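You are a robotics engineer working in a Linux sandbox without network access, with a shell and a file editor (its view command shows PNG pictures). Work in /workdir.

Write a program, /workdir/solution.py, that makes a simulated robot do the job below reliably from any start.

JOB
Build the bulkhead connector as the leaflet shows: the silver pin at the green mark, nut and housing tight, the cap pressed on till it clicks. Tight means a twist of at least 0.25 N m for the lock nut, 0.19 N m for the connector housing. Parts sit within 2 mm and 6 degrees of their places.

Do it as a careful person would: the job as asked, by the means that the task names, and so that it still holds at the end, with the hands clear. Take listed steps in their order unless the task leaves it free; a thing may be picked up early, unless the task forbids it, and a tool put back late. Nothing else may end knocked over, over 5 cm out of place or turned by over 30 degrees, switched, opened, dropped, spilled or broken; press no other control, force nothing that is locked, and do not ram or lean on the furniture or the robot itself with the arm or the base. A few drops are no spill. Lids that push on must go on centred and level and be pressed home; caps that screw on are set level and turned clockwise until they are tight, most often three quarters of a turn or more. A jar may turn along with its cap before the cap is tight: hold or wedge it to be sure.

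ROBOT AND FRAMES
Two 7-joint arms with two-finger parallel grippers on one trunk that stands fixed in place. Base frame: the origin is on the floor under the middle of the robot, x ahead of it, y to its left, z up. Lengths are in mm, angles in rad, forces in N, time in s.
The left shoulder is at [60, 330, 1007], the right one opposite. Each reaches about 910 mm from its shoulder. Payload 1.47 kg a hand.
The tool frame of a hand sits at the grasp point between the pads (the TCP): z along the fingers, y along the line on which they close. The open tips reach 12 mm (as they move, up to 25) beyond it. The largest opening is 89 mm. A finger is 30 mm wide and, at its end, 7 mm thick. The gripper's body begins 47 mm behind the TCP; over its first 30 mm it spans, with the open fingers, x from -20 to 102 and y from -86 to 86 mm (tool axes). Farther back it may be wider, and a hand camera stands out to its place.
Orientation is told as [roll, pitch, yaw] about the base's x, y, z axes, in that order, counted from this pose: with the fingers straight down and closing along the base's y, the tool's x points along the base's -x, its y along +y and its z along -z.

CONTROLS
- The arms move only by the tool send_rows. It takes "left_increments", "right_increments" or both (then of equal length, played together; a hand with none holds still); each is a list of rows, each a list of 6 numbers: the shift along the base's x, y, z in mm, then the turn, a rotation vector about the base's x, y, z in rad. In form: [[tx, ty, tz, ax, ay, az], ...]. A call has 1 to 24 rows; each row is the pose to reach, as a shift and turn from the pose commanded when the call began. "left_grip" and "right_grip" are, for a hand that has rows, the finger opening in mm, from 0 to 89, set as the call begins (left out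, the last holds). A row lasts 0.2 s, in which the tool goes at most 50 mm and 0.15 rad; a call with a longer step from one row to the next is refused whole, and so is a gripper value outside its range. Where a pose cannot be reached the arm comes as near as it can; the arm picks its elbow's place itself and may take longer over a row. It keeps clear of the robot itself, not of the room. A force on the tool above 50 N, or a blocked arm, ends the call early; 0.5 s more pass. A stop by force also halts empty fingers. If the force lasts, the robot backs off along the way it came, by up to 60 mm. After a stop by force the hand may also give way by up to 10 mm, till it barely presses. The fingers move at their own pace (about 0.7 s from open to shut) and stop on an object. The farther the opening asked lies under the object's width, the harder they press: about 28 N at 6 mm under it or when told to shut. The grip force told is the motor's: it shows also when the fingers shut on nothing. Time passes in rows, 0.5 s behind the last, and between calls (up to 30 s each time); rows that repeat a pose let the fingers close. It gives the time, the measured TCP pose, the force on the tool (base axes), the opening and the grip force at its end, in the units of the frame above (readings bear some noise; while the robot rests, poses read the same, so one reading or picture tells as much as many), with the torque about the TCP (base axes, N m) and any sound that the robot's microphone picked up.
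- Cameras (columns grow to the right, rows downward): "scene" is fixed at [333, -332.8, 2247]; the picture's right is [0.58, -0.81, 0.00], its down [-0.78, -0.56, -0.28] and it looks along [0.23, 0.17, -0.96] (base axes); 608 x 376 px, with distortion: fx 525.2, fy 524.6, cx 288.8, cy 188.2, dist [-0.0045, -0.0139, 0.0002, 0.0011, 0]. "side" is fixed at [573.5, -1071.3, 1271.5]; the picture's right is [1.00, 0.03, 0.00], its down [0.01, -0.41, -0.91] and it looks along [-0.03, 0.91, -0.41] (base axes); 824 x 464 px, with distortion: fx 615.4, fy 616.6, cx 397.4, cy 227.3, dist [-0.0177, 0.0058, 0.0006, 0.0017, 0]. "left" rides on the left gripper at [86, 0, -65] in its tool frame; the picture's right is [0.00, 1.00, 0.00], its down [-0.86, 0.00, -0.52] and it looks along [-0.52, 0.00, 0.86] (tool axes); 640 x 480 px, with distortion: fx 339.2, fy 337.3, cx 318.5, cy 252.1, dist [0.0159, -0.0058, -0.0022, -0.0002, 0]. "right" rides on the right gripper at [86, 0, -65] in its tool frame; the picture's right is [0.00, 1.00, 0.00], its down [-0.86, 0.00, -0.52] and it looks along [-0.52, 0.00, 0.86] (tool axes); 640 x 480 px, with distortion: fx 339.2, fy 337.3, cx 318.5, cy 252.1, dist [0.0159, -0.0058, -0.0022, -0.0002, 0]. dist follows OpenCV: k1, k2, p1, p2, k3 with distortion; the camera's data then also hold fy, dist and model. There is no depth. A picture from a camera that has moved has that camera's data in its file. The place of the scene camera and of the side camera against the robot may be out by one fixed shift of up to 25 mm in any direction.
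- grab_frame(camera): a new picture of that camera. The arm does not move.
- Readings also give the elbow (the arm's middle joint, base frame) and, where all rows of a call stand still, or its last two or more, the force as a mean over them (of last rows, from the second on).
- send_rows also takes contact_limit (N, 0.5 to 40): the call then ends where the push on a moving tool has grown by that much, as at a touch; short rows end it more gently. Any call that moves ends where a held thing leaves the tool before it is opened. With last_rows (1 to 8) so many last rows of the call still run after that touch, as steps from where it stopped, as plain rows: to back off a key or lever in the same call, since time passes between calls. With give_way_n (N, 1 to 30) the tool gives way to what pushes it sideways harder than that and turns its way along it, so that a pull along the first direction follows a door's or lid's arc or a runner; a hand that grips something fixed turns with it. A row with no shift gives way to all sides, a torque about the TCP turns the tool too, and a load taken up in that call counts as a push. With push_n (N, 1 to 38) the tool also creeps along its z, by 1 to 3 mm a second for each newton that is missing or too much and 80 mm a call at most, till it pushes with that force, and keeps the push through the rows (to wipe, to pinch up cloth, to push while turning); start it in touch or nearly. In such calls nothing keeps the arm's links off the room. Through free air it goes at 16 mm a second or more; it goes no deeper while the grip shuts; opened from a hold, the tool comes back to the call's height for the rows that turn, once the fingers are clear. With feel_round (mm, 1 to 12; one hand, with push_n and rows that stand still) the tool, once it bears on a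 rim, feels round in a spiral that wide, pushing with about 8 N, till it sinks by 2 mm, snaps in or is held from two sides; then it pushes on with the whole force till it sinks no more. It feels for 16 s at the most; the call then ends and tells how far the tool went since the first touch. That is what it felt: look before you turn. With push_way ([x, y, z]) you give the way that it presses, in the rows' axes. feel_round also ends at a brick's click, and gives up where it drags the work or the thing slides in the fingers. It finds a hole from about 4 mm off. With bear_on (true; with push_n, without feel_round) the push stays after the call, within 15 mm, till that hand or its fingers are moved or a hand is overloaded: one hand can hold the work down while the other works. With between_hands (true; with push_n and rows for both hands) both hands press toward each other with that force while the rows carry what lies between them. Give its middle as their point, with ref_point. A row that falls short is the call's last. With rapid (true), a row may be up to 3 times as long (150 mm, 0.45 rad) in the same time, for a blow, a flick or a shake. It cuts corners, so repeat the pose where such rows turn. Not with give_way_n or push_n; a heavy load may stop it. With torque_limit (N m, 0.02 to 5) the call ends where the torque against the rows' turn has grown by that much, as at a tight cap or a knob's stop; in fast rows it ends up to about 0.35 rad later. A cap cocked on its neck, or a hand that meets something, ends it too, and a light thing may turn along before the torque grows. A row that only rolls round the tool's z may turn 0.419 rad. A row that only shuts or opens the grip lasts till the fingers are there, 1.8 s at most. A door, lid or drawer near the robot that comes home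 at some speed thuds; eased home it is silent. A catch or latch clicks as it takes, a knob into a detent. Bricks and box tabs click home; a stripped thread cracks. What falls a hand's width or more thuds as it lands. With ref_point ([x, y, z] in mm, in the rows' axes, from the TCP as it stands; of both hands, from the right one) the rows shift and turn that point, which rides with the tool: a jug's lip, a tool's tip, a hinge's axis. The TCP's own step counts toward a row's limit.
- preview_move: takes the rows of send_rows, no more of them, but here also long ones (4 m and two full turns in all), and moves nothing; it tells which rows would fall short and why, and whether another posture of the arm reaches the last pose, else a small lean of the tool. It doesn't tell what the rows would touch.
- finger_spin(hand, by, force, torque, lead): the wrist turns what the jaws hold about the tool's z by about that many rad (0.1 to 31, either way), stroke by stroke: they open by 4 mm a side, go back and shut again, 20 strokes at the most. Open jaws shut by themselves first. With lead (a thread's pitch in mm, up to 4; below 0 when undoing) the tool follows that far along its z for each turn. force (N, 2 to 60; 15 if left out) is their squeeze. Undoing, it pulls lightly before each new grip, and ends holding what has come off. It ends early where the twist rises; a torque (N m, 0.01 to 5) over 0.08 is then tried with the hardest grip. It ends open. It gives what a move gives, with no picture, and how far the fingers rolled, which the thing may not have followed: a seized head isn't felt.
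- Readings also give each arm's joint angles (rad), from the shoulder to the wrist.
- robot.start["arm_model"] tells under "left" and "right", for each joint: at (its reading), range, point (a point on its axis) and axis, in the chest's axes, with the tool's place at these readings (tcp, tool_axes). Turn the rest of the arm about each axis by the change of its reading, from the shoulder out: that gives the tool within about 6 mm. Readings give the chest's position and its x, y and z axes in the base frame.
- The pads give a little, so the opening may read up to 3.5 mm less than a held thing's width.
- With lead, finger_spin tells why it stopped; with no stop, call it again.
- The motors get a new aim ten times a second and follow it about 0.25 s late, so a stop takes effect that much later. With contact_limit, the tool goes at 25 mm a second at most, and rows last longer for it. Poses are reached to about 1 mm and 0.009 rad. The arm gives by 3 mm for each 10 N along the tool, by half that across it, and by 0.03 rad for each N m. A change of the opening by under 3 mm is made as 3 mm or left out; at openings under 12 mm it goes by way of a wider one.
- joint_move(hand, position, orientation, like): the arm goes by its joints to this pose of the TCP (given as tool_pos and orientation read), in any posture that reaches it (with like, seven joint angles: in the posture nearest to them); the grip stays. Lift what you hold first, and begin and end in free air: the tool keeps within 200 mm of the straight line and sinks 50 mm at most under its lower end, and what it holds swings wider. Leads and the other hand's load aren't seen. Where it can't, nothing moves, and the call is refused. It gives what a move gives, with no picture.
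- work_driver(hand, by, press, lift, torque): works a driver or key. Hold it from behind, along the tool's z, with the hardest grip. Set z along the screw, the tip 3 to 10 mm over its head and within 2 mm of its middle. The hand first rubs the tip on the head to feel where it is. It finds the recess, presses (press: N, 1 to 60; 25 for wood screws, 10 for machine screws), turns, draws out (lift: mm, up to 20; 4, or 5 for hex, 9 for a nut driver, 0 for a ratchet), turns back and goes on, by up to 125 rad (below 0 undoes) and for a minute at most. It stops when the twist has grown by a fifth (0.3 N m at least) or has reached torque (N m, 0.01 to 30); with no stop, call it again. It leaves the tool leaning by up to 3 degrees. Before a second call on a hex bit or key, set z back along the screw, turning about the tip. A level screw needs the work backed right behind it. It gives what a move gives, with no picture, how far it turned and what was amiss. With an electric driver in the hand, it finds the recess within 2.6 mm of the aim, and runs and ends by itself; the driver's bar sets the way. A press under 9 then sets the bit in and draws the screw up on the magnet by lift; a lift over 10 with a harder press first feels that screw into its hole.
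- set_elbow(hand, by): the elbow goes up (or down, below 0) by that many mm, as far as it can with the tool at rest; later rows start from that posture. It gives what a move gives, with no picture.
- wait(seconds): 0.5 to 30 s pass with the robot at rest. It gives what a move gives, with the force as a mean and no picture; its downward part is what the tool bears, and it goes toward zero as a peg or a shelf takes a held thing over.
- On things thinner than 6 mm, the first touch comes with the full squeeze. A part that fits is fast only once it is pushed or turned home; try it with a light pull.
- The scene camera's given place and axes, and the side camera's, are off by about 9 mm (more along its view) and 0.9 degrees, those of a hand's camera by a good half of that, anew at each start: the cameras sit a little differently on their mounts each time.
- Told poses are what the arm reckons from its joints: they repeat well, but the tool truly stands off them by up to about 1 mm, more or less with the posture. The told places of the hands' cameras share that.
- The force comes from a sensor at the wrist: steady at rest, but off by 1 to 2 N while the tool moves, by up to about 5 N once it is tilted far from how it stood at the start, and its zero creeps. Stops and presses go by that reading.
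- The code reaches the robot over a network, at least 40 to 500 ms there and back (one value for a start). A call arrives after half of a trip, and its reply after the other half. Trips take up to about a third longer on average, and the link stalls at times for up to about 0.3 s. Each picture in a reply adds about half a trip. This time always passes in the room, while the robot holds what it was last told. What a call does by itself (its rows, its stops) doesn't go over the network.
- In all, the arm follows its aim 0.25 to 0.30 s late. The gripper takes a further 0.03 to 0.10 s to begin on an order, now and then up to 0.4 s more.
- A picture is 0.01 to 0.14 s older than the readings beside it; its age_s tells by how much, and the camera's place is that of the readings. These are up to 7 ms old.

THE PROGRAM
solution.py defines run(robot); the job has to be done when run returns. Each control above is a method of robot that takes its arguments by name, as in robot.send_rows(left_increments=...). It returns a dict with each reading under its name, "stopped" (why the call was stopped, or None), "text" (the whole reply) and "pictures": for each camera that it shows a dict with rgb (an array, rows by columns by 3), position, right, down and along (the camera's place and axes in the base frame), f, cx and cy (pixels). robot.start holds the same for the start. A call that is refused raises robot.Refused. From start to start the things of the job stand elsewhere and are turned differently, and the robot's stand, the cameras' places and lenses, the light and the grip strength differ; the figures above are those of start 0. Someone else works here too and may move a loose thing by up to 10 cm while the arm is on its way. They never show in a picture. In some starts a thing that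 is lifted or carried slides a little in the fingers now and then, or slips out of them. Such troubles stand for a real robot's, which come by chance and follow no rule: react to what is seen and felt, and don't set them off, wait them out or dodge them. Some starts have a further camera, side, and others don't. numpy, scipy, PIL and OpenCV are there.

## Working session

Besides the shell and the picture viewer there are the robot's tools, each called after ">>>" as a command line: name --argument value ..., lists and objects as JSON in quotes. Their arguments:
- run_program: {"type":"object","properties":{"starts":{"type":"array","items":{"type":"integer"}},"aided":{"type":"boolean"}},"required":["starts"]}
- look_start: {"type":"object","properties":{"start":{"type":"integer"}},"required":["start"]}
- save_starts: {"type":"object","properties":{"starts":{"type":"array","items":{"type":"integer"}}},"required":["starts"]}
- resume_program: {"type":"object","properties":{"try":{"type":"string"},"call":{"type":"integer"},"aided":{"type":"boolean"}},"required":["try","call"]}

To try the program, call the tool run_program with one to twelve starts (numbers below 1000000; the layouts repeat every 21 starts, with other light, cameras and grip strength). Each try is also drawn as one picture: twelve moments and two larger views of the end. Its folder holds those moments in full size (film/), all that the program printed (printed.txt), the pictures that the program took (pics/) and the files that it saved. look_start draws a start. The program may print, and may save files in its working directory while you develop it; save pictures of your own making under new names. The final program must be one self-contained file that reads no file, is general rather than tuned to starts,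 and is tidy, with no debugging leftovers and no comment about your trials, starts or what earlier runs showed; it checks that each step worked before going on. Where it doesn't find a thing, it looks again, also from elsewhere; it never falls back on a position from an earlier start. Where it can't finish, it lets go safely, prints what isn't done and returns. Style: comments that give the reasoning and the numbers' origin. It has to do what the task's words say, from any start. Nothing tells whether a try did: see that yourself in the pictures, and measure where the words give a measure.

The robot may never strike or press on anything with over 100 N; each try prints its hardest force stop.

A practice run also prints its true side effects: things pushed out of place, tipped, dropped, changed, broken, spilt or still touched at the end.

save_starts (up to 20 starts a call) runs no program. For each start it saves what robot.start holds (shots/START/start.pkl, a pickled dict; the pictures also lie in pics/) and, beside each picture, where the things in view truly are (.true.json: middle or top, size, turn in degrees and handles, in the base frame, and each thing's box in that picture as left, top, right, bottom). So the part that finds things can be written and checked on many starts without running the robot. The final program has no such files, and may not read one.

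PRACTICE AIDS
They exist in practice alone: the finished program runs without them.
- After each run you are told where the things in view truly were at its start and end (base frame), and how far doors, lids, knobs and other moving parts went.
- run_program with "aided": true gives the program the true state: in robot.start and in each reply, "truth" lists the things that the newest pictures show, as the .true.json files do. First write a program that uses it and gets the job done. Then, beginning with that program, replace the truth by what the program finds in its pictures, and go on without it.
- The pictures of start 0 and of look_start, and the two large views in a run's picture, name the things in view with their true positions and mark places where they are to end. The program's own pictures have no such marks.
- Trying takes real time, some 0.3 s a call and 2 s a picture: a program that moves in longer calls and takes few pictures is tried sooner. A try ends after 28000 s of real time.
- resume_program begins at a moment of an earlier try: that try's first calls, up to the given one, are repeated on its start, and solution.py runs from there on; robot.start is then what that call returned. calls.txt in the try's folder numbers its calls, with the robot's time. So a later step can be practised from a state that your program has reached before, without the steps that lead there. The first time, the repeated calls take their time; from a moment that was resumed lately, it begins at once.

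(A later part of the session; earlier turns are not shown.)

View /workdir/pics/m.png

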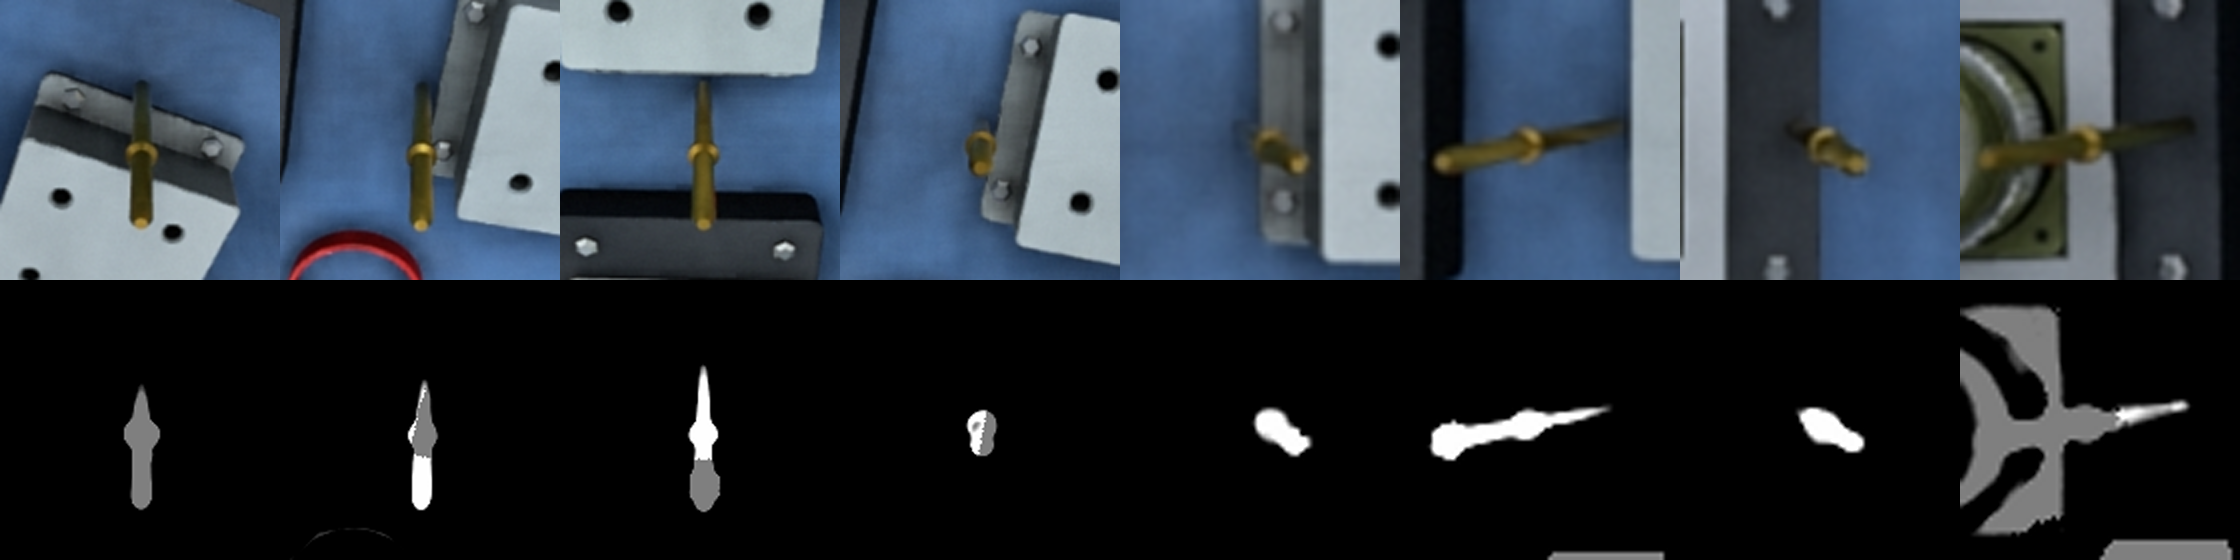

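```bash
cd /workdir && ls src dev old && wc -l src/*.py && cat dev/build.sh
```

```text
dev:
build.sh
cal0.pkl
collect1.py
ed1.py
ed10.py
ed11.py
ed12.py
ed2.py
ed3.py
ed4.py
ed5.py
ed6.py
ed7.py
ed8.py
ed9.py
ex1.py
ex10.py
ex11.py
ex12.py
ex13.py
ex14.py
ex15.py
ex16.py
ex17.py
ex18.py
ex19.py
ex2.py
ex20.py
ex21.py
ex22.py
ex23.py
ex24.py
ex25.py
ex26.py
ex27.py
ex28.py
ex29.py
ex3.py
ex30.py
ex31.py
ex32.py
ex33.py
ex34.py
ex35.py
ex36.py
ex37.py
ex38.py
ex39.py
ex4.py
ex40.py
ex41.py
ex42.py
ex43.py
ex44.py
ex45.py
ex46.py
ex47.py
ex48.py
ex49.py
ex5.py
ex6.py
ex7.py
ex8.py
ex9.py
joints.py
lib0.py
mont.py
mount_r0.npy
moves.py
off.py
pk.py
reg1.py
resume.sh
sub.py
t1.py
t2.py
t3.py
truth.py
vis0.py
vm.py
world.py
x_drop.py
x_gasket.py
x_mid.py
x_near.py
x_pick.py
x_pins.py
x_resume.py
x_slip.py
z_debug.py

old:
e_gone_039.py
src_024
src_030
src_036
src_041
src_047
src_049
src_052
src_062
src_065

src:
a_base.py
b_view.py
c_fit.py
d_things.py
e_find.py
e_gone.py
f_arm.py
g_plan.py
h_bench.py
i_job.py
j_run.py
  150 src/a_base.py
   82 src/b_view.py
  141 src/c_fit.py
  120 src/d_things.py
  123 src/e_find.py
  137 src/e_gone.py
  140 src/f_arm.py
  206 src/g_plan.py
  307 src/h_bench.py
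  437 src/i_job.py
   22 src/j_run.py
 1865 total
#!/bin/bash
# build.sh [final|STOP_AT]
cd /workdir
cat src/[a-y]_*.py > solution.py
if [ "$1" != final ]; then
  if [ -n "$1" ]; then sed "s/^_STOP_AT = None/_STOP_AT = '$1'/" dev/z_debug.py >> solution.py; else cat dev/z_debug.py >> solution.py; fi
fi
python -m py_compile solution.py && wc -l solution.py
```

```bash
cd /workdir && cat src/a_base.py src/b_view.py src/c_fit.py
```

```text
"""Build the bulkhead connector in the leaflet's order.

The hand cameras are calibrated on the fixture's white plate and then find every part. Each part
is sighted again just before it is taken, measured in the fingers, lowered by feel and inspected
in its place. One that has been moved or has slipped is sought, stood up again if need be, and
fetched anew. Nut and housing are turned until they bear their twist; the cap is pressed till it clicks.
"""
import contextlib
import copy
import functools
import itertools
from dataclasses import dataclass, field, replace

import cv2
import numpy as np
from scipy import ndimage
from scipy.optimize import least_squares
from scipy.spatial.transform import Rotation

# ---------------------------------------------------------------------------------------------
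# Geometry helpers. Lengths are in mm; headings, leans and yaws are in degrees.
# ---------------------------------------------------------------------------------------------

UP = np.array([0.0, 0.0, 1.0])


def rot(vector):
    return Rotation.from_rotvec(vector).as_matrix()


def rotvec(matrix):
    return Rotation.from_matrix(matrix).as_rotvec()


def spin(angle):
    """The turn by so many degrees about the vertical."""
    cos, sin = np.cos(np.radians(angle)), np.sin(np.radians(angle))
    return np.array([[cos, -sin, 0], [sin, cos, 0], [0, 0, 1]])


def level(heading):
    """The horizontal unit vector that points to this heading."""
    return spin(heading)[:, 0]


def heading_of(vector):
    return np.degrees(np.arctan2(vector[1], vector[0]))


def wrap(angle, period=360.0):
    return (angle + period / 2) % period - period / 2


def unit(vectors):
    return vectors / (np.linalg.norm(vectors, axis=-1, keepdims=True) + 1e-12)


def span(low, high, step):
    """Evenly spaced values from low to high, both included, at most a step apart."""
    return np.linspace(low, high, int(np.ceil((high - low) / step - 1e-9)) + 1)


def lattice(xs, ys, zs):
    return np.array(list(itertools.product(xs, ys, zs)), float)


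@dataclass
class Pose:
    """A place and the axes (columns) of a thing; a @ b is b given in a's frame."""
    at: np.ndarray
    axes: np.ndarray = field(default_factory=lambda: np.eye(3))

    def __matmul__(self, other):
        return Pose(self.apply(other.at), self.axes @ other.axes)

    def apply(self, points):
        return np.asarray(points, float) @ self.axes.T + self.at

    def inverse(self):
        return Pose(-self.at @ self.axes, self.axes.T)

    def shifted(self, by):
        return Pose(self.at + by, self.axes)

    def swing_to(self, other):
        """The turn to another pose apart from the change of yaw, as a rotation vector."""
        return rotvec(spin(-other.yaw) @ other.axes @ self.axes.T @ spin(self.yaw))

    def toward(self, other, share):
        """Part of the way to another pose; the yaw never passes 180, where the wrist has its stop."""
        axes = rot(share * self.swing_to(other)) @ spin(-self.yaw) @ self.axes
        return Pose(self.at + share * (other.at - self.at), spin(self.yaw + share * (other.yaw - self.yaw)) @ axes)

    def distance_to(self, other):
        return np.linalg.norm(other.at - self.at)

    def angle_to(self, other):
        return np.degrees(np.linalg.norm(rotvec(other.axes @ self.axes.T)))

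    @property
    def yaw(self):
        return heading_of(self.axes[:, 0])

    @property
    def tilt(self):
        return np.degrees(np.arccos(np.clip(self.axes[2, 2], -1, 1)))


# ---------------------------------------------------------------------------------------------
# The hand
# ---------------------------------------------------------------------------------------------

WIDE_OPEN = 89.0
PAD = 15.0  # half the width of a finger
# The hand camera in the tool frame (right, down, along), as the robot's description gives it.
CAMERA = Pose(np.array([86.0, 0.0, -65.0]), rot([0, -0.543, 0]) @ spin(90))
# A finger's thickness and half width at some distances behind its tip, read off the hand
# camera's pictures; the last row is the knuckle, which makes the stated 86 mm when wide open.
FINGER = np.array([[0, 7, 15], [14, 7, 15], [15, 13, 15], [36, 15, 16], [60, 41, 20]], float)


def hand_axes(heading, lean):
    """Tool axes with the camera toward the heading and the fingers leaning that way."""
    cos, sin = np.cos(np.radians(lean)), np.sin(np.radians(lean))
    return spin(heading) @ np.array([[cos, 0, sin], [0, -1, 0], [sin, 0, -cos]])


def tip_reach(opening):
    """How far the tips stand out beyond the TCP: they swing on 55 mm links from 12 to 25 mm."""
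    return np.sqrt(55.0 ** 2 - (opening / 2 - 8.94) ** 2) - 30.04


def finger_points(opening, side, step=6.0):
    """Points on the edges and the outer face of one finger, in the tool frame."""
    points = []
    for back in span(0, FINGER[-1, 0], step):
        thick, half = (np.interp(back, FINGER[:, 0], FINGER[:, k]) for k in (1, 2))
        points.append(lattice(span(-half, half, step), side * (opening / 2 + span(0, thick, 8)),
                              [tip_reach(opening) - back]))
    return np.vstack(points)


@functools.lru_cache(maxsize=None)
def hand_points(opening):
    """Points on fingers, knuckles, camera and wrist, in the tool frame."""
    knuckle = max(opening / 2 + 41, 60)
    wrist = [48 * level(a) - z * UP for a in range(0, 360, 15) for z in span(80, 260, 15)]
    return np.vstack([finger_points(opening, 1), finger_points(opening, -1),
                      lattice([-20, 0, 20], span(-knuckle, knuckle, 10), [-47, -62, -77]),
                      lattice(span(20, 102, 10), span(-30, 30, 10), [-47, -90]), wrist])


# ---------------------------------------------------------------------------------------------
# Pictures
# ---------------------------------------------------------------------------------------------

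MAT = np.array([80.0, 115.0, 160.0])  # every picture is rescaled so that the mat has this colour


class View:
    """A hand camera's picture, with the pose of the tool that took it."""

    def __init__(self, picture, arm):
        self.arm, self.tool, self.opening = arm, arm.tool, arm.opening
        self.lens = np.array([[picture["f"], 0, picture["cx"]],
                              [0, picture.get("fy", picture["f"]), picture["cy"]], [0, 0, 1]])
        self.distortion = np.array(picture.get("dist", np.zeros(5)), float)
        rgb = np.asarray(picture["rgb"], np.float32)
        red, green, blue = np.moveaxis(cv2.blur(rgb, (5, 5))[::4, ::4], 2, 0)
        bluish = (blue > 1.3 * red) & (blue > 1.1 * green) & (green > 1.1 * red) & (blue > 50)
        mat = np.median(rgb[::4, ::4][bluish], axis=0) if bluish.mean() > 0.03 else MAT
        self.rgb = rgb * (MAT / mat).astype(np.float32)
        self.size = np.array(rgb.shape[1::-1])
        self.free = self._not_fingers()

    @property
    def camera(self):
        return self.tool @ self.arm.mount

    def _not_fingers(self):
        free = np.ones(self.rgb.shape[:2], np.uint8)
        for side in (1, -1):
            points = finger_points(self.opening, side)
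            backs = tip_reach(self.opening) - points[:, 2]
            for back in range(0, 60, 6):
                self._blank(free, self.tool.apply(points[np.abs(backs - back - 3) < 4]))
        return cv2.erode(free, np.ones((3, 3), np.uint8))

    def _blank(self, free, points):
        cv2.fillConvexPoly(free, cv2.convexHull(np.round(self.project(points)).astype(np.int32)), 0)

    def without(self, *clouds):
        """The same picture, leaving out what these clouds of points hide."""
        view = copy.copy(self)
        view.free = self.free.copy()
        for points in clouds:
            self._blank(view.free, points)
        return view

    def project(self, points):
        camera = self.camera
        local = (points - camera.at) @ camera.axes
        depth = np.maximum(local[..., 2], 1.0)
        x, y = local[..., 0] / depth, local[..., 1] / depth
        k1, k2, p1, p2, k3 = self.distortion
        r2 = np.minimum(x * x + y * y, 2.5)  # the lens model only holds inside the picture
        bulge = 1 + r2 * (k1 + r2 * (k2 + r2 * k3))
        xd = x * bulge + 2 * p1 * x * y + p2 * (r2 + 2 * x * x)
        yd = y * bulge + p1 * (r2 + 2 * y * y) + 2 * p2 * x * y
        return np.stack([xd, yd], -1) * np.diag(self.lens)[:2] + self.lens[:2, 2]

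    def inside(self, pixels, margin=3):
        return np.all((pixels > margin) & (pixels < self.size - 1 - margin), axis=-1)

    def sample(self, image, pixels):
        """The image's values at these pixels, interpolated."""
        count = pixels.size // 2
        rows = np.resize(np.clip(pixels, -9, 9999).astype(np.float32), (count // 256 + 1, 256, 2))
        values = cv2.remap(image, rows, None, cv2.INTER_LINEAR, borderMode=cv2.BORDER_REPLICATE)
        return values.reshape(-1, *image.shape[2:])[:count].reshape(pixels.shape[:-1] + image.shape[2:])

    def shows(self, points):
        """Which points lie in the picture and clear of the fingers."""
        pixels = self.project(points)
        return self.inside(pixels) & (self.sample(self.free, pixels) > 0)

    def colours(self, points):
        return self.sample(self.rgb, self.project(points))

    def shade(self, weights, blur):
        """The picture as one weighted sum of red, green and blue."""
        return cv2.GaussianBlur(self.rgb @ np.array(weights, np.float32), (0, 0), blur)


# ---------------------------------------------------------------------------------------------
# Fitting known shapes to pictures
# ---------------------------------------------------------------------------------------------
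# An edge is an array with one row per sample: its place, the direction across the edge (from
# the side where the shape's shade is high to the side where it is low) and the direction along it.

def circle(radius, height, inward=False, centre=(0, 0)):
    count = max(12, int(2.5 * radius))
    out = np.array([level(a) for a in np.arange(count) * 360 / count])
    return np.hstack([np.r_[centre, height] + radius * out, -out if inward else out, np.cross(UP, out)])


def line(start, end, across, step=2.5):
    start, end = np.array(start, float), np.array(end, float)
    return np.array([np.r_[start + share * (end - start), across, unit(end - start)]
                     for share in span(0, 1, step / np.linalg.norm(end - start))])


def rectangle(half_x, half_y, height, inward=False, corner=6.0):
    """Four sides without their rounded corners."""
    sides = []
    for heading, out, half in zip((0, 90, 180, 270), [half_x, half_y] * 2, [half_y, half_x] * 2):
        middle, reach = out * level(heading) + height * UP, (half - corner) * level(heading + 90)
        sides.append(line(middle - reach, middle + reach, level(heading + 180 * inward)))
    return np.vstack(sides)


@dataclass
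class Shape:
    """How a thing looks, in its own frame."""
    shade: tuple  # weights of red, green and blue that make it stand out
    contrast: float  # the usual fall of that shade across its edges
    marks: list = ()  # edges on its upper faces
    tubes: list = ()  # (inner radius, outer radius, low, high): these give its silhouette
    flat: float = np.inf  # a key flat cuts it off this far toward -y

    def edges(self, eye):
        """The edges that can be seen from this place."""
        found = [edge[~self._hidden(edge, eye, False)] for edge in self.marks]
        for inner, outer, low, high in self.tubes:
            rims = [circle(outer, z) for z in (low, high)]
            rims += [circle(inner, z, inward=True) for z in (low, high) if inner]
            if np.hypot(*eye[:2]) > outer:
                turn = np.degrees(np.arccos(outer / np.hypot(*eye[:2])))
                rims += [line(outer * out + low * UP, outer * out + high * UP, out)
                         for out in (level(heading_of(eye) + turn), level(heading_of(eye) - turn))]
            found += [edge[~self._hidden(edge, eye, True)] for edge in rims]
        found = np.vstack(found)
        return found[found[:, 1] > -self.flat]

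    def _hidden(self, edge, eye, backed):
        """Where the thing itself lies in front of the edge's outer side or, if backed, behind it."""
        points = edge[:, :3] + 0.2 * edge[:, 3:6] + (0 if backed else 1.1) * UP  # marks may be sunk
        hidden = np.zeros(len(points), bool)
        for inner, outer, low, high in self.tubes:
            share = (span(low, high, 0.5)[:, None] - points[:, 2]) / (eye[2] - points[:, 2] + 1e-9)
            radii = np.linalg.norm(points[:, :2] + share[..., None] * (eye - points)[:, :2], axis=-1)
            hidden |= np.any((radii > inner) & (radii < outer) & (backed | (share > 0)), axis=0)
        return hidden


def seen_edges(view, shape, pose):
    edges = shape.edges(pose.inverse().apply(view.camera.at))
    return edges[view.shows(pose.apply(edges[:, :3]))] if len(edges) else edges


def best_pose(view, shape, poses, width=1.2):
    """Of poses near the first, the one at which the shade falls across most of the edges."""
    edges = seen_edges(view, shape, poses[0])
    if len(edges) < 10:
        return poses[0]
    image = view.shade(shape.shade, 1.0)
    ats, axes = np.array([p.at for p in poses]), np.array([p.axes for p in poses])
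    high, low = (view.sample(image, view.project(
        ats[:, None] + (edges[:, :3] + side * width * edges[:, 3:6]) @ axes.transpose(0, 2, 1)))
        for side in (-1, 1))
    return poses[np.argmax(np.tanh((high - low) / shape.contrast).mean(axis=1))]


class Trace:
    """Where a shape's edges really run in one picture, sought within reach pixels of a pose."""

    def __init__(self, view, shape, pose, reach):
        edges = seen_edges(view, shape, pose)
        self.view, self.expected = view, len(edges)
        if not len(edges):
            self.points, self.pixels, self.normals = np.zeros((0, 3)), np.zeros((0, 2)), np.zeros((0, 2))
            return
        pixels, across, along = (view.project(pose.apply(edges[:, :3] + nudge))
                                 for nudge in (0, 0.1 * edges[:, 3:6], 0.1 * edges[:, 6:]))
        normals = unit(along - pixels)[:, ::-1] * [1, -1]
        normals *= np.sign(np.sum(normals * (across - pixels), axis=1, keepdims=True))
        steps = span(-reach - 2, reach + 2, 0.25)
        profile = view.sample(view.shade(shape.shade, 0.7), pixels[:, None] + steps[:, None] * normals[:, None])
        fall, steps = profile[:, :-8] - profile[:, 8:], steps[4:-4]
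        peak = np.argmax(fall, axis=1)
        height = fall.max(axis=1)
        weight = np.maximum(fall - 0.6 * height[:, None], 0) * (np.abs(steps - steps[peak, None]) < 1.6)
        offset = weight @ steps / (weight.sum(axis=1) + 1e-9)
        good = (height > 0.25 * shape.contrast) & (np.abs(steps[peak]) <= reach)
        self.points, self.normals = edges[good, :3], normals[good]
        self.pixels = (pixels + offset[:, None] * normals)[good]

    def misses(self, pose):
        """How many pixels each traced point lies off the shape's edge at this pose."""
        return np.sum((self.view.project(pose.apply(self.points)) - self.pixels) * self.normals, axis=1)

    def support(self, pose):
        """The share of the expected edge points that the picture bears out."""
        return np.sum(np.abs(self.misses(pose)) < 1.0) / max(self.expected, 20)


def adjust(misses, slack, start):
    """The values, each held near zero by its slack, that make the misses (pixels) least."""
    slack = np.array(slack, float)

    def residuals(scaled):
        # Stray edges must not pull: a miss counts less and less beyond half a pixel.
        off = misses(scaled * slack) / 0.5
        return np.r_[np.sign(off) * np.sqrt(np.log1p(off ** 2)), scaled]

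    return least_squares(residuals, start / slack, x_scale="jac", max_nfev=25).x * slack


def nudged(pose, change, frame=np.eye(3), pivot=np.zeros(3)):
    """The pose shifted (mm) and turned (degrees) about a point of its own, along a frame's axes."""
    axes = rot(frame @ np.radians(change[3:])) @ pose.axes
    return Pose(pose.apply(pivot) + frame @ change[:3] - axes @ pivot, axes)


def fit(views, shape, pose, slack, frame=np.eye(3), pivot=np.zeros(3), reaches=(4, 2, 1.5)):
    """The pose refined on the pictures' edges, and its support."""
    start, change = pose, np.zeros(6)
    for reach in reaches:
        traces = [Trace(view, shape, pose, reach) for view in views]
        change = adjust(lambda values: np.concatenate(
            [trace.misses(nudged(start, values, frame, pivot)) for trace in traces]), slack, change)
        pose = nudged(start, change, frame, pivot)
    return pose, np.mean([trace.support(pose) for trace in traces])
```

```bash
cd /workdir && cat src/d_things.py src/e_find.py src/e_gone.py
```

```text
# ---------------------------------------------------------------------------------------------
# The things of the job. Sizes and colours were measured in close pictures, heights by touch.
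# A thing's frame has its origin in the middle of its underside.
# ---------------------------------------------------------------------------------------------

BENCH = 740.0
BENCH_X, BENCH_Y = (480, 1020), (-660, 620)  # the part of the bench that is searched
PITCH_CIRCLE = 12.4  # radius on which the six pins stand
KEY = -90.0  # heading of the green mark in the fixture's frame when the two key flats meet
THREAD = 2.0  # pitch of the barrel's thread

# The fixture's frame has x pointing away from the barrel's key flat, which faces the robot.
PLATE = Shape((0, 0, 1), 80, [rectangle(44, 44, 23.6), rectangle(32.35, 32.35, 23.6, inward=True)])
FLANGE = Shape((0, 1, 0), 50, [circle(2.0, 24, True, corner[:2])
                               for corner in lattice([-25.8, 25.8], [-25.8, 25.8], [0])])
SLOTS = lattice([-20, 20], [-36, 0, 36], [4])  # where the pins' feet stand in the rack
RACK_TOP = 29.0
RACK = Shape((1, 0, -0.3), 50,
             [rectangle(38, 54, RACK_TOP)] + [circle(3.7, RACK_TOP, True, slot[:2]) for slot in SLOTS])


def six_holes(radius, height):
    return [circle(radius, height, True, PITCH_CIRCLE * level(a)[:2]) for a in range(0, 360, 60)]


@dataclass(eq=False)
class Part:
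    """A loose part. Heights are those of its underside above the bench."""
    name: str
    shape: Shape
    paint: tuple  # colour of its top face
    face: float  # a radius at which the top face shows that colour all round
    bite: float  # how far above its underside the fingers' lowest corner grips it
    mouth: float  # height at which it meets what it goes onto or into
    rest: float  # height at which it then comes to rest
    start: float = 0.0  # height at which it lies ready
    period: float = 0.0  # it fits again when turned by this much; 0 if the turn does not matter
    floor: float = 0.0  # the fingers must stay above this height while they set it in
    spread: float = 0.0  # opening at which the fingertips can press on it, clear of what stands out above it
    pinch: float = 0.0  # thickness of its wall or shaft, if it is held by that
    squeeze: float = 7.0  # how far under its width the fingers are told to shut; 6 gives full force
    slide: float = 0.0  # how far it can slide down between the pads and still be held
    relief: tuple = ()  # (radius, ratio): seen from below, its rim is over so much brighter than that circle

    @property
    def radius(self):
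        return max(tube[1] for tube in self.shape.tubes)

    @property
    def height(self):
        return max(tube[3] for tube in self.shape.tubes)

    @property
    def width(self):
        return self.pinch or 2 * self.radius

    def cloud(self):
        """Points all over its outside."""
        return np.vstack([circle(outer, z)[::3, :3] for _, outer, low, high in self.shape.tubes
                          for z in span(low, high, 15)])

    def skin(self):
        """Points close together on its outer wall."""
        return np.vstack([circle(outer, z)[:, :3] for _, outer, low, high in self.shape.tubes
                          for z in span(low + 0.5, high - 0.5, 2.5)])

    def middle(self, pose):
        return pose.apply(self.height / 2 * UP)

    def bottom(self, pose):
        return pose.apply(self.cloud)[:, 2].min()

    def top(self, pose):
        return pose.apply(self.cloud)[:, 2].max()

    def resting(self, spot, axes):
        """The pose with these axes in which it just touches the mat, its middle over a spot."""
        pose = Pose(spot - self.height / 2 * axes[:, 2], axes)
        return pose.shifted((BENCH - self.bottom(pose)) * UP)

    def upended(self, pose):
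        return pose @ Pose(self.height * UP, np.diag([1.0, -1.0, -1.0]))


def pin_shape(length):
    """The flat end of a pin and the cone on its collar mirror the ceiling light."""
    return Shape((0.5, 0.5, 0), 90, [circle(1.7, length)],
                 [(0, 2.75, 0, 47), (0, 4.3, 47, 49), (0, 2.75, 49, length - 1)])


GASKET = Part("gasket", Shape((-0.5, -0.5, 0), 60, [], [(25, 29.1, 0, 4)]),
              (29, 34, 40), 27, bite=0.3, mouth=45, rest=24, start=14, floor=45.5, spread=54.2, pinch=4)
NUT = Part("lock nut", Shape((1, 0, -0.3), 35, [circle(25.3, 9, True)], [(0, 28.6, 0, 9)]),
           (108, 121, 138), 27, bite=1.5, mouth=45, rest=36, spread=51.2)
LOWER = Part("lower insert", Shape((0, 1, 0), 80, six_holes(3.0, 30), [(0, 21.1, 0, 31)], flat=18.5),
             (218, 233, 236), 4, bite=18, mouth=45, rest=24, period=360, floor=46)
EARTH = Part("silver pin", pin_shape(86),
             (150, 160, 180), 0, bite=55, mouth=55, rest=7, floor=95, pinch=5.5, slide=22)
GOLD = [replace(EARTH, name="gold pin", shape=pin_shape(83), paint=(115, 92, 38)) for _ in range(5)]
SEAL = Part("seal disc", Shape((1, 0, -0.6), 100, six_holes(4.5, 9), [(0, 20.75, 0, 9)]),
            (205, 112, 45), 4, bite=1.5, mouth=93, rest=55, period=60, spread=35.5, squeeze=5.5)
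UPPER = Part("upper insert", Shape((-0.5, -0.5, 1), 60, six_holes(3.25, 14),
                                   [(0, 20.8, 0, 10), (0, 17.3, 10, 14)]),
             (47, 93, 212), 4, bite=1.5, mouth=93, rest=64, period=60, spread=35.5, relief=(4, 0.92))
HOUSING = Part("housing", Shape((0.5, 0.5, -0.7), 40, [circle(23.85, 60), circle(21.7, 60, True)],
                                [(0, 27.9, 0, 36), (0, 23.7, 36, 60)]),
               (92, 105, 76), 22.7, bite=15, mouth=93, rest=44, spread=40, slide=22)
RING = Part("coding ring", Shape((1, -1, 0), 90, [circle(24.15, 10, True)], [(0, 27.6, 0, 10)]),
            (150, 49, 55), 25.8, bite=1.5, mouth=98, rest=74, spread=49.2)
CAP = Part("cap", Shape((0.5, 0.5, -1), 120, [], [(0, 27.55, 0, 15)]),
           (210, 210, 62), 15, bite=2.5, mouth=98, rest=89, relief=(21.5, 1.1))
PINS = (EARTH, *GOLD)
LOOSE = (GASKET, NUT, LOWER, SEAL, UPPER, HOUSING, RING, CAP)
WHITE_PLATE = (195, 203, 215)
GREY_RACK = (165, 175, 182)
GREENNESS = (-0.5, 1, -0.5)


# ---------------------------------------------------------------------------------------------
# Finding things in a picture
# ---------------------------------------------------------------------------------------------

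def likeness(colours, paint):
    """From 0 to 1: how near colours come to a paint, in hue strictly and in brightness loosely."""
    paint, total = np.array(paint, float), colours.sum(axis=-1, keepdims=True) + 1.0
    hue = paint / paint.sum()
    allowed = 0.045 + 0.3 * np.linalg.norm(hue - 1 / 3)  # strong colours vary more
    off_hue = np.linalg.norm(colours / total - hue, axis=-1) / allowed
    off_light = np.log(total[..., 0] / paint.sum()) / (11 * allowed)
    return np.exp(-off_hue ** 2 - off_light ** 4)


def painted(view, points, paint):
    """The mean likeness to a paint of those points that the picture shows."""
    shown = points[view.shows(points)]
    return likeness(view.colours(shown), paint).mean() if len(shown) else 0.0


def likely_places(view, height, paint, on, off, count=4, cell=2.0):
    """Places where the picture, laid onto a level plane, has the paint at the points on and not at off."""
    xs, ys = span(*BENCH_X, cell), span(*BENCH_Y, cell)
    grid = np.stack(np.meshgrid(xs, ys, [height], indexing="ij"), -1)[:, :, 0]
    shown, colours = view.shows(grid), view.colours(grid)
    reach = int(np.abs(off[:, :2]).max() / cell) + 2
    kernel = np.zeros((2 * reach + 1,) * 2, np.float32)
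    for points, weight in ((on, 1.0), (off, -1.0)):
        np.add.at(kernel, tuple(np.round(points[:, :2] / cell).astype(int).T + reach), weight / len(points))
    score = cv2.filter2D((likeness(colours, paint) * shown).astype(np.float32), -1, kernel)
    # Things lie on the mat, unlike their pictures on the leaflet.
    mat = (likeness(colours, MAT) * shown).astype(np.float32)
    window = (2 * reach + 25,) * 2
    score *= cv2.blur(mat, window) > 0.2 * cv2.blur(shown.astype(np.float32), window)
    peaks = (score == ndimage.maximum_filter(score, 25)) & (score > 0.08)
    return grid[peaks][np.argsort(-score[peaks])[:count]]


def around(pose, reach, step, turns=(0,)):
    """The pose itself first, then level shifts and turns of it."""
    shifts = lattice(span(-reach, reach, step), span(-reach, reach, step), [0])
    return [pose] + [Pose(pose.at + shift, axes) for axes in [spin(turn) @ pose.axes for turn in turns]
                     for shift in shifts]


def find_block(view, shape, paint, on, off):
    """The fixture's plate or the rack: both are bolted down roughly square to the bench."""
    found = []
    for place in likely_places(view, BENCH + on[0, 2], paint, on, off):
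        pose = Pose(np.r_[place[:2], BENCH])
        pose = best_pose(view, shape, around(pose, 9, 3, range(-24, 25, 4)), width=3)
        pose, support = fit([view], shape, pose, (3, 3, 8, 0.5, 0.5, 3))
        if support > 0.6 and view.shows(pose.apply(on)).all():
            found.append((support, pose))
    return max(found, key=lambda item: item[0], default=(0, None))


def find_plate(view):
    return find_block(view, PLATE, WHITE_PLATE, rectangle(38, 38, 23.6)[:, :3],
                      np.vstack([rectangle(50, 50, 23.6), rectangle(27, 27, 23.6)])[:, :3])


def find_rack(view):
    return find_block(view, RACK, GREY_RACK, rectangle(33, 49, RACK_TOP)[:, :3], rectangle(46, 74, RACK_TOP)[:, :3])


def with_mark(view, pose):
    """The lower insert's pose turned by whole holes so that x points to its green mark, or None."""
    poses = [Pose(pose.at, pose.axes @ spin(turn)) for turn in range(0, 360, 60)]
    mark = lattice([16.5, 18], span(-5, 5, 1), [LOWER.height])
    green = np.array([view.colours(p.apply(mark)).mean(axis=0) @ GREENNESS for p in poses])
    second, most = np.sort(green - np.median(green))[-2:]
    return poses[np.argmax(green)] if most > max(15, 2 * second) else None


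def face_points(part, beyond=0.0):
    return circle(part.face + beyond, part.height)[:, :3]


def check_part(view, part, pose, reach):
    """The part's true pose if it lies within reach of this one, and how well it shows there."""
    turns = range(-30, 30, 6) if part.period else (0,)
    for step in (max(reach / 8, 1.5), 1.5):
        pose = best_pose(view, part.shape, around(pose, reach, step, turns), width=0.8 * step)
        reach = step
    if part is LOWER:
        pose = with_mark(view, pose)
        if pose is None:
            return 0.0, None
    pose, support = fit([view], part.shape, pose, (3, 3, 0.01, 0.01, 0.01, 5 if part.period else 0.01))
    face = pose.apply(face_points(part))
    if support < 0.4 or view.shows(face).mean() < 0.6 or painted(view, face, part.paint) < 0.2:
        return 0.0, None
    return support * view.shows(face).mean(), pose


def find_part(view, part, height, allowed=lambda place: True):
    """The best sighting of a part that lies at this height, anywhere in the picture."""
    beyond = part.radius + 6 - part.face
    on = face_points(part) if part.face > 10 else np.vstack([face_points(part), face_points(part, 14)])
    found = [check_part(view, part, Pose(np.r_[place[:2], height]), 8 + 0.3 * part.height)
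             for place in likely_places(view, height + part.height, part.paint, on, face_points(part, beyond))
             if allowed(place)]
    return max(found, key=lambda item: item[0], default=(0, None))


def hole_light(view, mouth):
    """How bright the hole at this place is; an empty one is nearly black."""
    return np.median(view.colours(mouth + circle(1.5, 0)[:, :3]))


def gold_shaft(view, foot):
    """From 0 to 1: how much of a gold pin shows that stands at this place."""
    return painted(view, foot + lattice([0], [0], span(30, 75, 2)), GOLD[0].paint)


def pin_in(view, mouth):
    """The name of the pin that stands in the insert's hole at this place, or None."""
    if painted(view, mouth + circle(1.5, 0)[:, :3], GOLD[0].paint) > 0.35:
        return GOLD[0].name
    return EARTH.name if hole_light(view, mouth) > 75 else None  # silver reads over 100, no pin under 50


# ---------------------------------------------------------------------------------------------
# Finding a part that has fallen, however it has come to lie
# ---------------------------------------------------------------------------------------------

def hue_of(colours):
    return colours / (np.sum(colours, axis=-1, keepdims=True) + 1.0)


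class Evidence:
    """What a view tells about a part: for each pixel 1 if it seems to show there, -1 if not, else 0.

    It shows where the colour suits it and, given an earlier view from the same place, has changed.
    Beyond the mat and around the doubtful points other things may have that colour or explain the change."""

    def __init__(self, view, part, doubtful, before=None):
        rgb = cv2.GaussianBlur(view.rgb, (0, 0), 0.6)
        off_part, off_mat = (np.linalg.norm(hue_of(rgb) - hue_of(np.array(paint)), axis=-1)
                             for paint in (part.paint, MAT))
        suits = np.clip((np.minimum(2 * off_mat, 0.16) - off_part) / 0.04, -1, 1)
        if part is GASKET:  # black has no hue to speak of
            suits = np.clip((70 - rgb.max(axis=-1)) / 12, -1, 1)
        if part is UPPER:  # its walls, in the shade, are a still deeper blue
            suits = np.maximum(suits, np.clip((hue_of(rgb)[..., 2] - 0.6) / 0.04, -1, 1))
        if part is NUT:  # it mirrors the mat
            suits = np.maximum(suits, 0.1 * np.sign(0.05 - off_mat))
        shows = suits if before is None else np.minimum(suits, self._changed(view, rgb, before))
        doubt = np.ones(rgb.shape[:2], np.uint8)
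        mat = cv2.findNonZero(cv2.erode((likeness(rgb, MAT) > 0.5).astype(np.uint8), np.ones((7, 7))))
        if mat is not None:
            cv2.fillConvexPoly(doubt, cv2.convexHull(mat), 0)
        doubtful = doubtful[view.inside(view.project(doubtful))]
        for pixel, depth in zip(view.project(doubtful), view.camera.inverse().apply(doubtful)[:, 2]):
            cv2.circle(doubt, tuple(pixel.astype(int)), int(5 * view.lens[0, 0] / max(depth, 50)), 1, -1)
        self.view = view
        self.inside = (np.where(doubt, np.minimum(suits, 0), shows) * view.free).astype(np.float32)
        # Edges, as complex numbers at twice their angle so that their sign does not matter.
        down, right = np.gradient(np.log(rgb + 30), axis=(0, 1))
        grain = ((right + 1j * down) ** 2).sum(axis=-1)
        grain *= np.where(doubt, 1, cv2.dilate(shows, np.ones((7, 7))) > 0) * view.free / (np.abs(grain) + 0.1 ** 2)
        self.grain = np.dstack([grain.real, grain.imag]).astype(np.float32)

    @staticmethod
    def _changed(view, rgb, before):
        corners = view.camera.at * [1, 1, 0] + lattice([-150, 150], [-150, 150], [BENCH + 10])
        warp = cv2.getPerspectiveTransform(*(v.project(corners).astype(np.float32) for v in (before, view)))
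        old = cv2.warpPerspective(cv2.GaussianBlur(before.rgb, (0, 0), 0.6), warp, tuple(view.size))
        near = np.ones((3, 3))  # the two pictures agree to a pixel
        ratio = np.maximum((rgb + 20) / (cv2.dilate(old, near) + 20), (cv2.erode(old, near) + 20) / (rgb + 20))
        return np.clip((ratio.max(axis=-1) - 1.15) / 0.07, -1, 1)

    def read(self, image, points, blur=0.5):
        image = cv2.GaussianBlur(image, (0, 0), blur)
        image[[0, -1]] = image[:, [0, -1]] = 0  # what lies outside the picture tells nothing
        return self.view.sample(image, self.view.project(points))

    def outlined(self, points, tangents, blur=0.7):
        """From -1 to 1: how far the picture's edges run along these tangents rather than across."""
        along = unit(self.view.project(points + tangents) - self.view.project(points)) @ [1, 1j]
        return -np.real((self.read(self.grain, points, blur) @ [1, -1j]) * along ** 2).mean(axis=-1)


def find_fallen(evidence, part, near=None):
    """Poses at which a part may lie, anywhere or near a place: the likeliest first, each with its score."""
    places = (lattice(span(*BENCH_X, 5), span(*BENCH_Y, 5), BENCH + span(3, 63, 10)) if near is None
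              else near + lattice(*[span(-45, 45, 3)] * 3))
    places = places[np.argsort(-sum(each.read(np.maximum(each.inside, 0), places) for each in evidence))[:300]]
    found = []
    while len(places) and len(found) < (3 if near is None else 1):
        found.append(likeliest_pose(evidence, part, places, near))
        # A spot that only seems likely draws all poses to itself, so the next search goes without it.
        places = places[np.linalg.norm(places - part.middle(found[-1][1]), axis=1) > 70]
    return sorted(found, key=lambda item: -item[0])


def likeliest_pose(evidence, part, places, near):
    """In how many views a part shows at its likeliest pose, and that pose.

    A crowd of chance poses that touch these places is improved by steps of shrinking size, keeping the best."""
    chance, ways = np.random.default_rng(0), np.array([UP, level(0), level(60), level(120)])
    rims = [circle(radius, z) for *radii, low, high in part.shape.tubes for radius in radii if radius
            for z in (low, high)]
    rims = chance.permutation(np.vstack([*rims, *(() if part.period else part.shape.marks)]))[:120]
    skin, edge = (points - part.height / 2 * UP for points in (chance.permutation(part.skin)[:120], rims[:, :3]))
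    turns = Rotation.from_quat(chance.normal(size=(4000, 4)))
    middles = chance.choice(places, 4000) - turns.apply(chance.choice(skin, 4000))
    for spread in np.geomspace(10, 0.4, 30):
        axes = turns.as_matrix().transpose(0, 2, 1)
        walls, edges = middles[:, None] + skin @ axes, middles[:, None] + edge @ axes
        scores = -0.05 * np.maximum(BENCH - walls[..., 2].min(axis=1), 0)
        if near is not None:
            scores -= 0.05 * np.maximum(np.linalg.norm(middles - near, axis=1) - 30, 0)
        for each in evidence:
            # While the steps are large, a miss must cost little, or thin parts would never be met.
            score = each.read(np.maximum(each.inside, -0.4 / spread), walls, 0.5 + spread / 4).mean(axis=1)
            if part in PINS:  # seen end on, it would fit into any speck
                score *= np.linalg.norm(np.cross(turns.apply(UP), unit(middles - each.view.camera.at)), axis=1)
            else:
                score += (1 + spread / 3) * each.outlined(edges, rims[:, 6:] @ axes, 0.5 + spread / 2)
            scores += score
        # A squat part looks much the same however it lies until the fit is close, so some of each kind are kept.
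        order = np.argsort(-scores)
        kinds = np.abs(axes[order, 2] @ ways.T).argmax(axis=1)[:, None] == range(len(ways))
        best = order[(np.arange(len(order)) < 40) | (np.cumsum(kinds, axis=0)[kinds] <= 16)]
        parents = np.tile(best, 10)
        steps = spread * chance.normal(size=(len(parents), 6)) * chance.uniform(size=(len(parents), 1))
        steps[:len(best)] = 0
        middles = middles[parents] + steps[:, :3]
        turns = Rotation.from_rotvec(steps[:, 3:] / np.hypot(part.radius, part.height / 2)) * turns[parents]
    pose = Pose(middles[0] - turns[0].apply(part.height / 2 * UP), turns[0].as_matrix())
    return sum(each.read(each.inside, pose.apply(part.skin)).mean()
               + (part not in PINS) * each.outlined(pose.apply(rims[:, :3]), rims[:, 6:] @ pose.axes.T)
               for each in evidence), pose


def right_way_up(evidence, part, pose):
    """Of a pose and its reverse, the one with the green mark, the relief, the collar or the wide end in place."""
    _, radius, low, high = max(part.shape.tubes, key=lambda tube: tube[1])

    def relief(view, pose):
        facing = unit(view.camera.at - pose.at) @ pose.axes[:, 2]
        rings = [pose.apply(circle(r, high if facing > 0 else low)[:, :3]) for r in (radius - 1.8, part.relief[0])]
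        rim, inner = (np.median(view.colours(ring).sum(axis=1)) + 1 for ring in rings)
        return view.shows(rings[0]).all() * facing ** 3 * np.log(part.relief[1] * inner / rim)

    def cue(pose):
        if part.relief:
            return sum(relief(each.view, pose) for each in evidence)
        if part is LOWER:
            face = pose.apply(circle(17, part.height)[:, :3])
            return max(np.sort(each.view.colours(face) @ GREENNESS)[-3] for each in evidence)
        rings = pose.apply([circle(radius, low + z)[:, :3] for z in span(-3, 5, 1)])
        return sum(each.read(each.inside, rings) for each in evidence).mean(axis=1).max() + 2 * pose.axes[2, 2]

    # Whichever way round a disc was fitted, it is its wide rim that was matched.
    return max(pose, part.upended(pose @ Pose(bool(part.relief) * (high - part.height) * UP)), key=cue)
```

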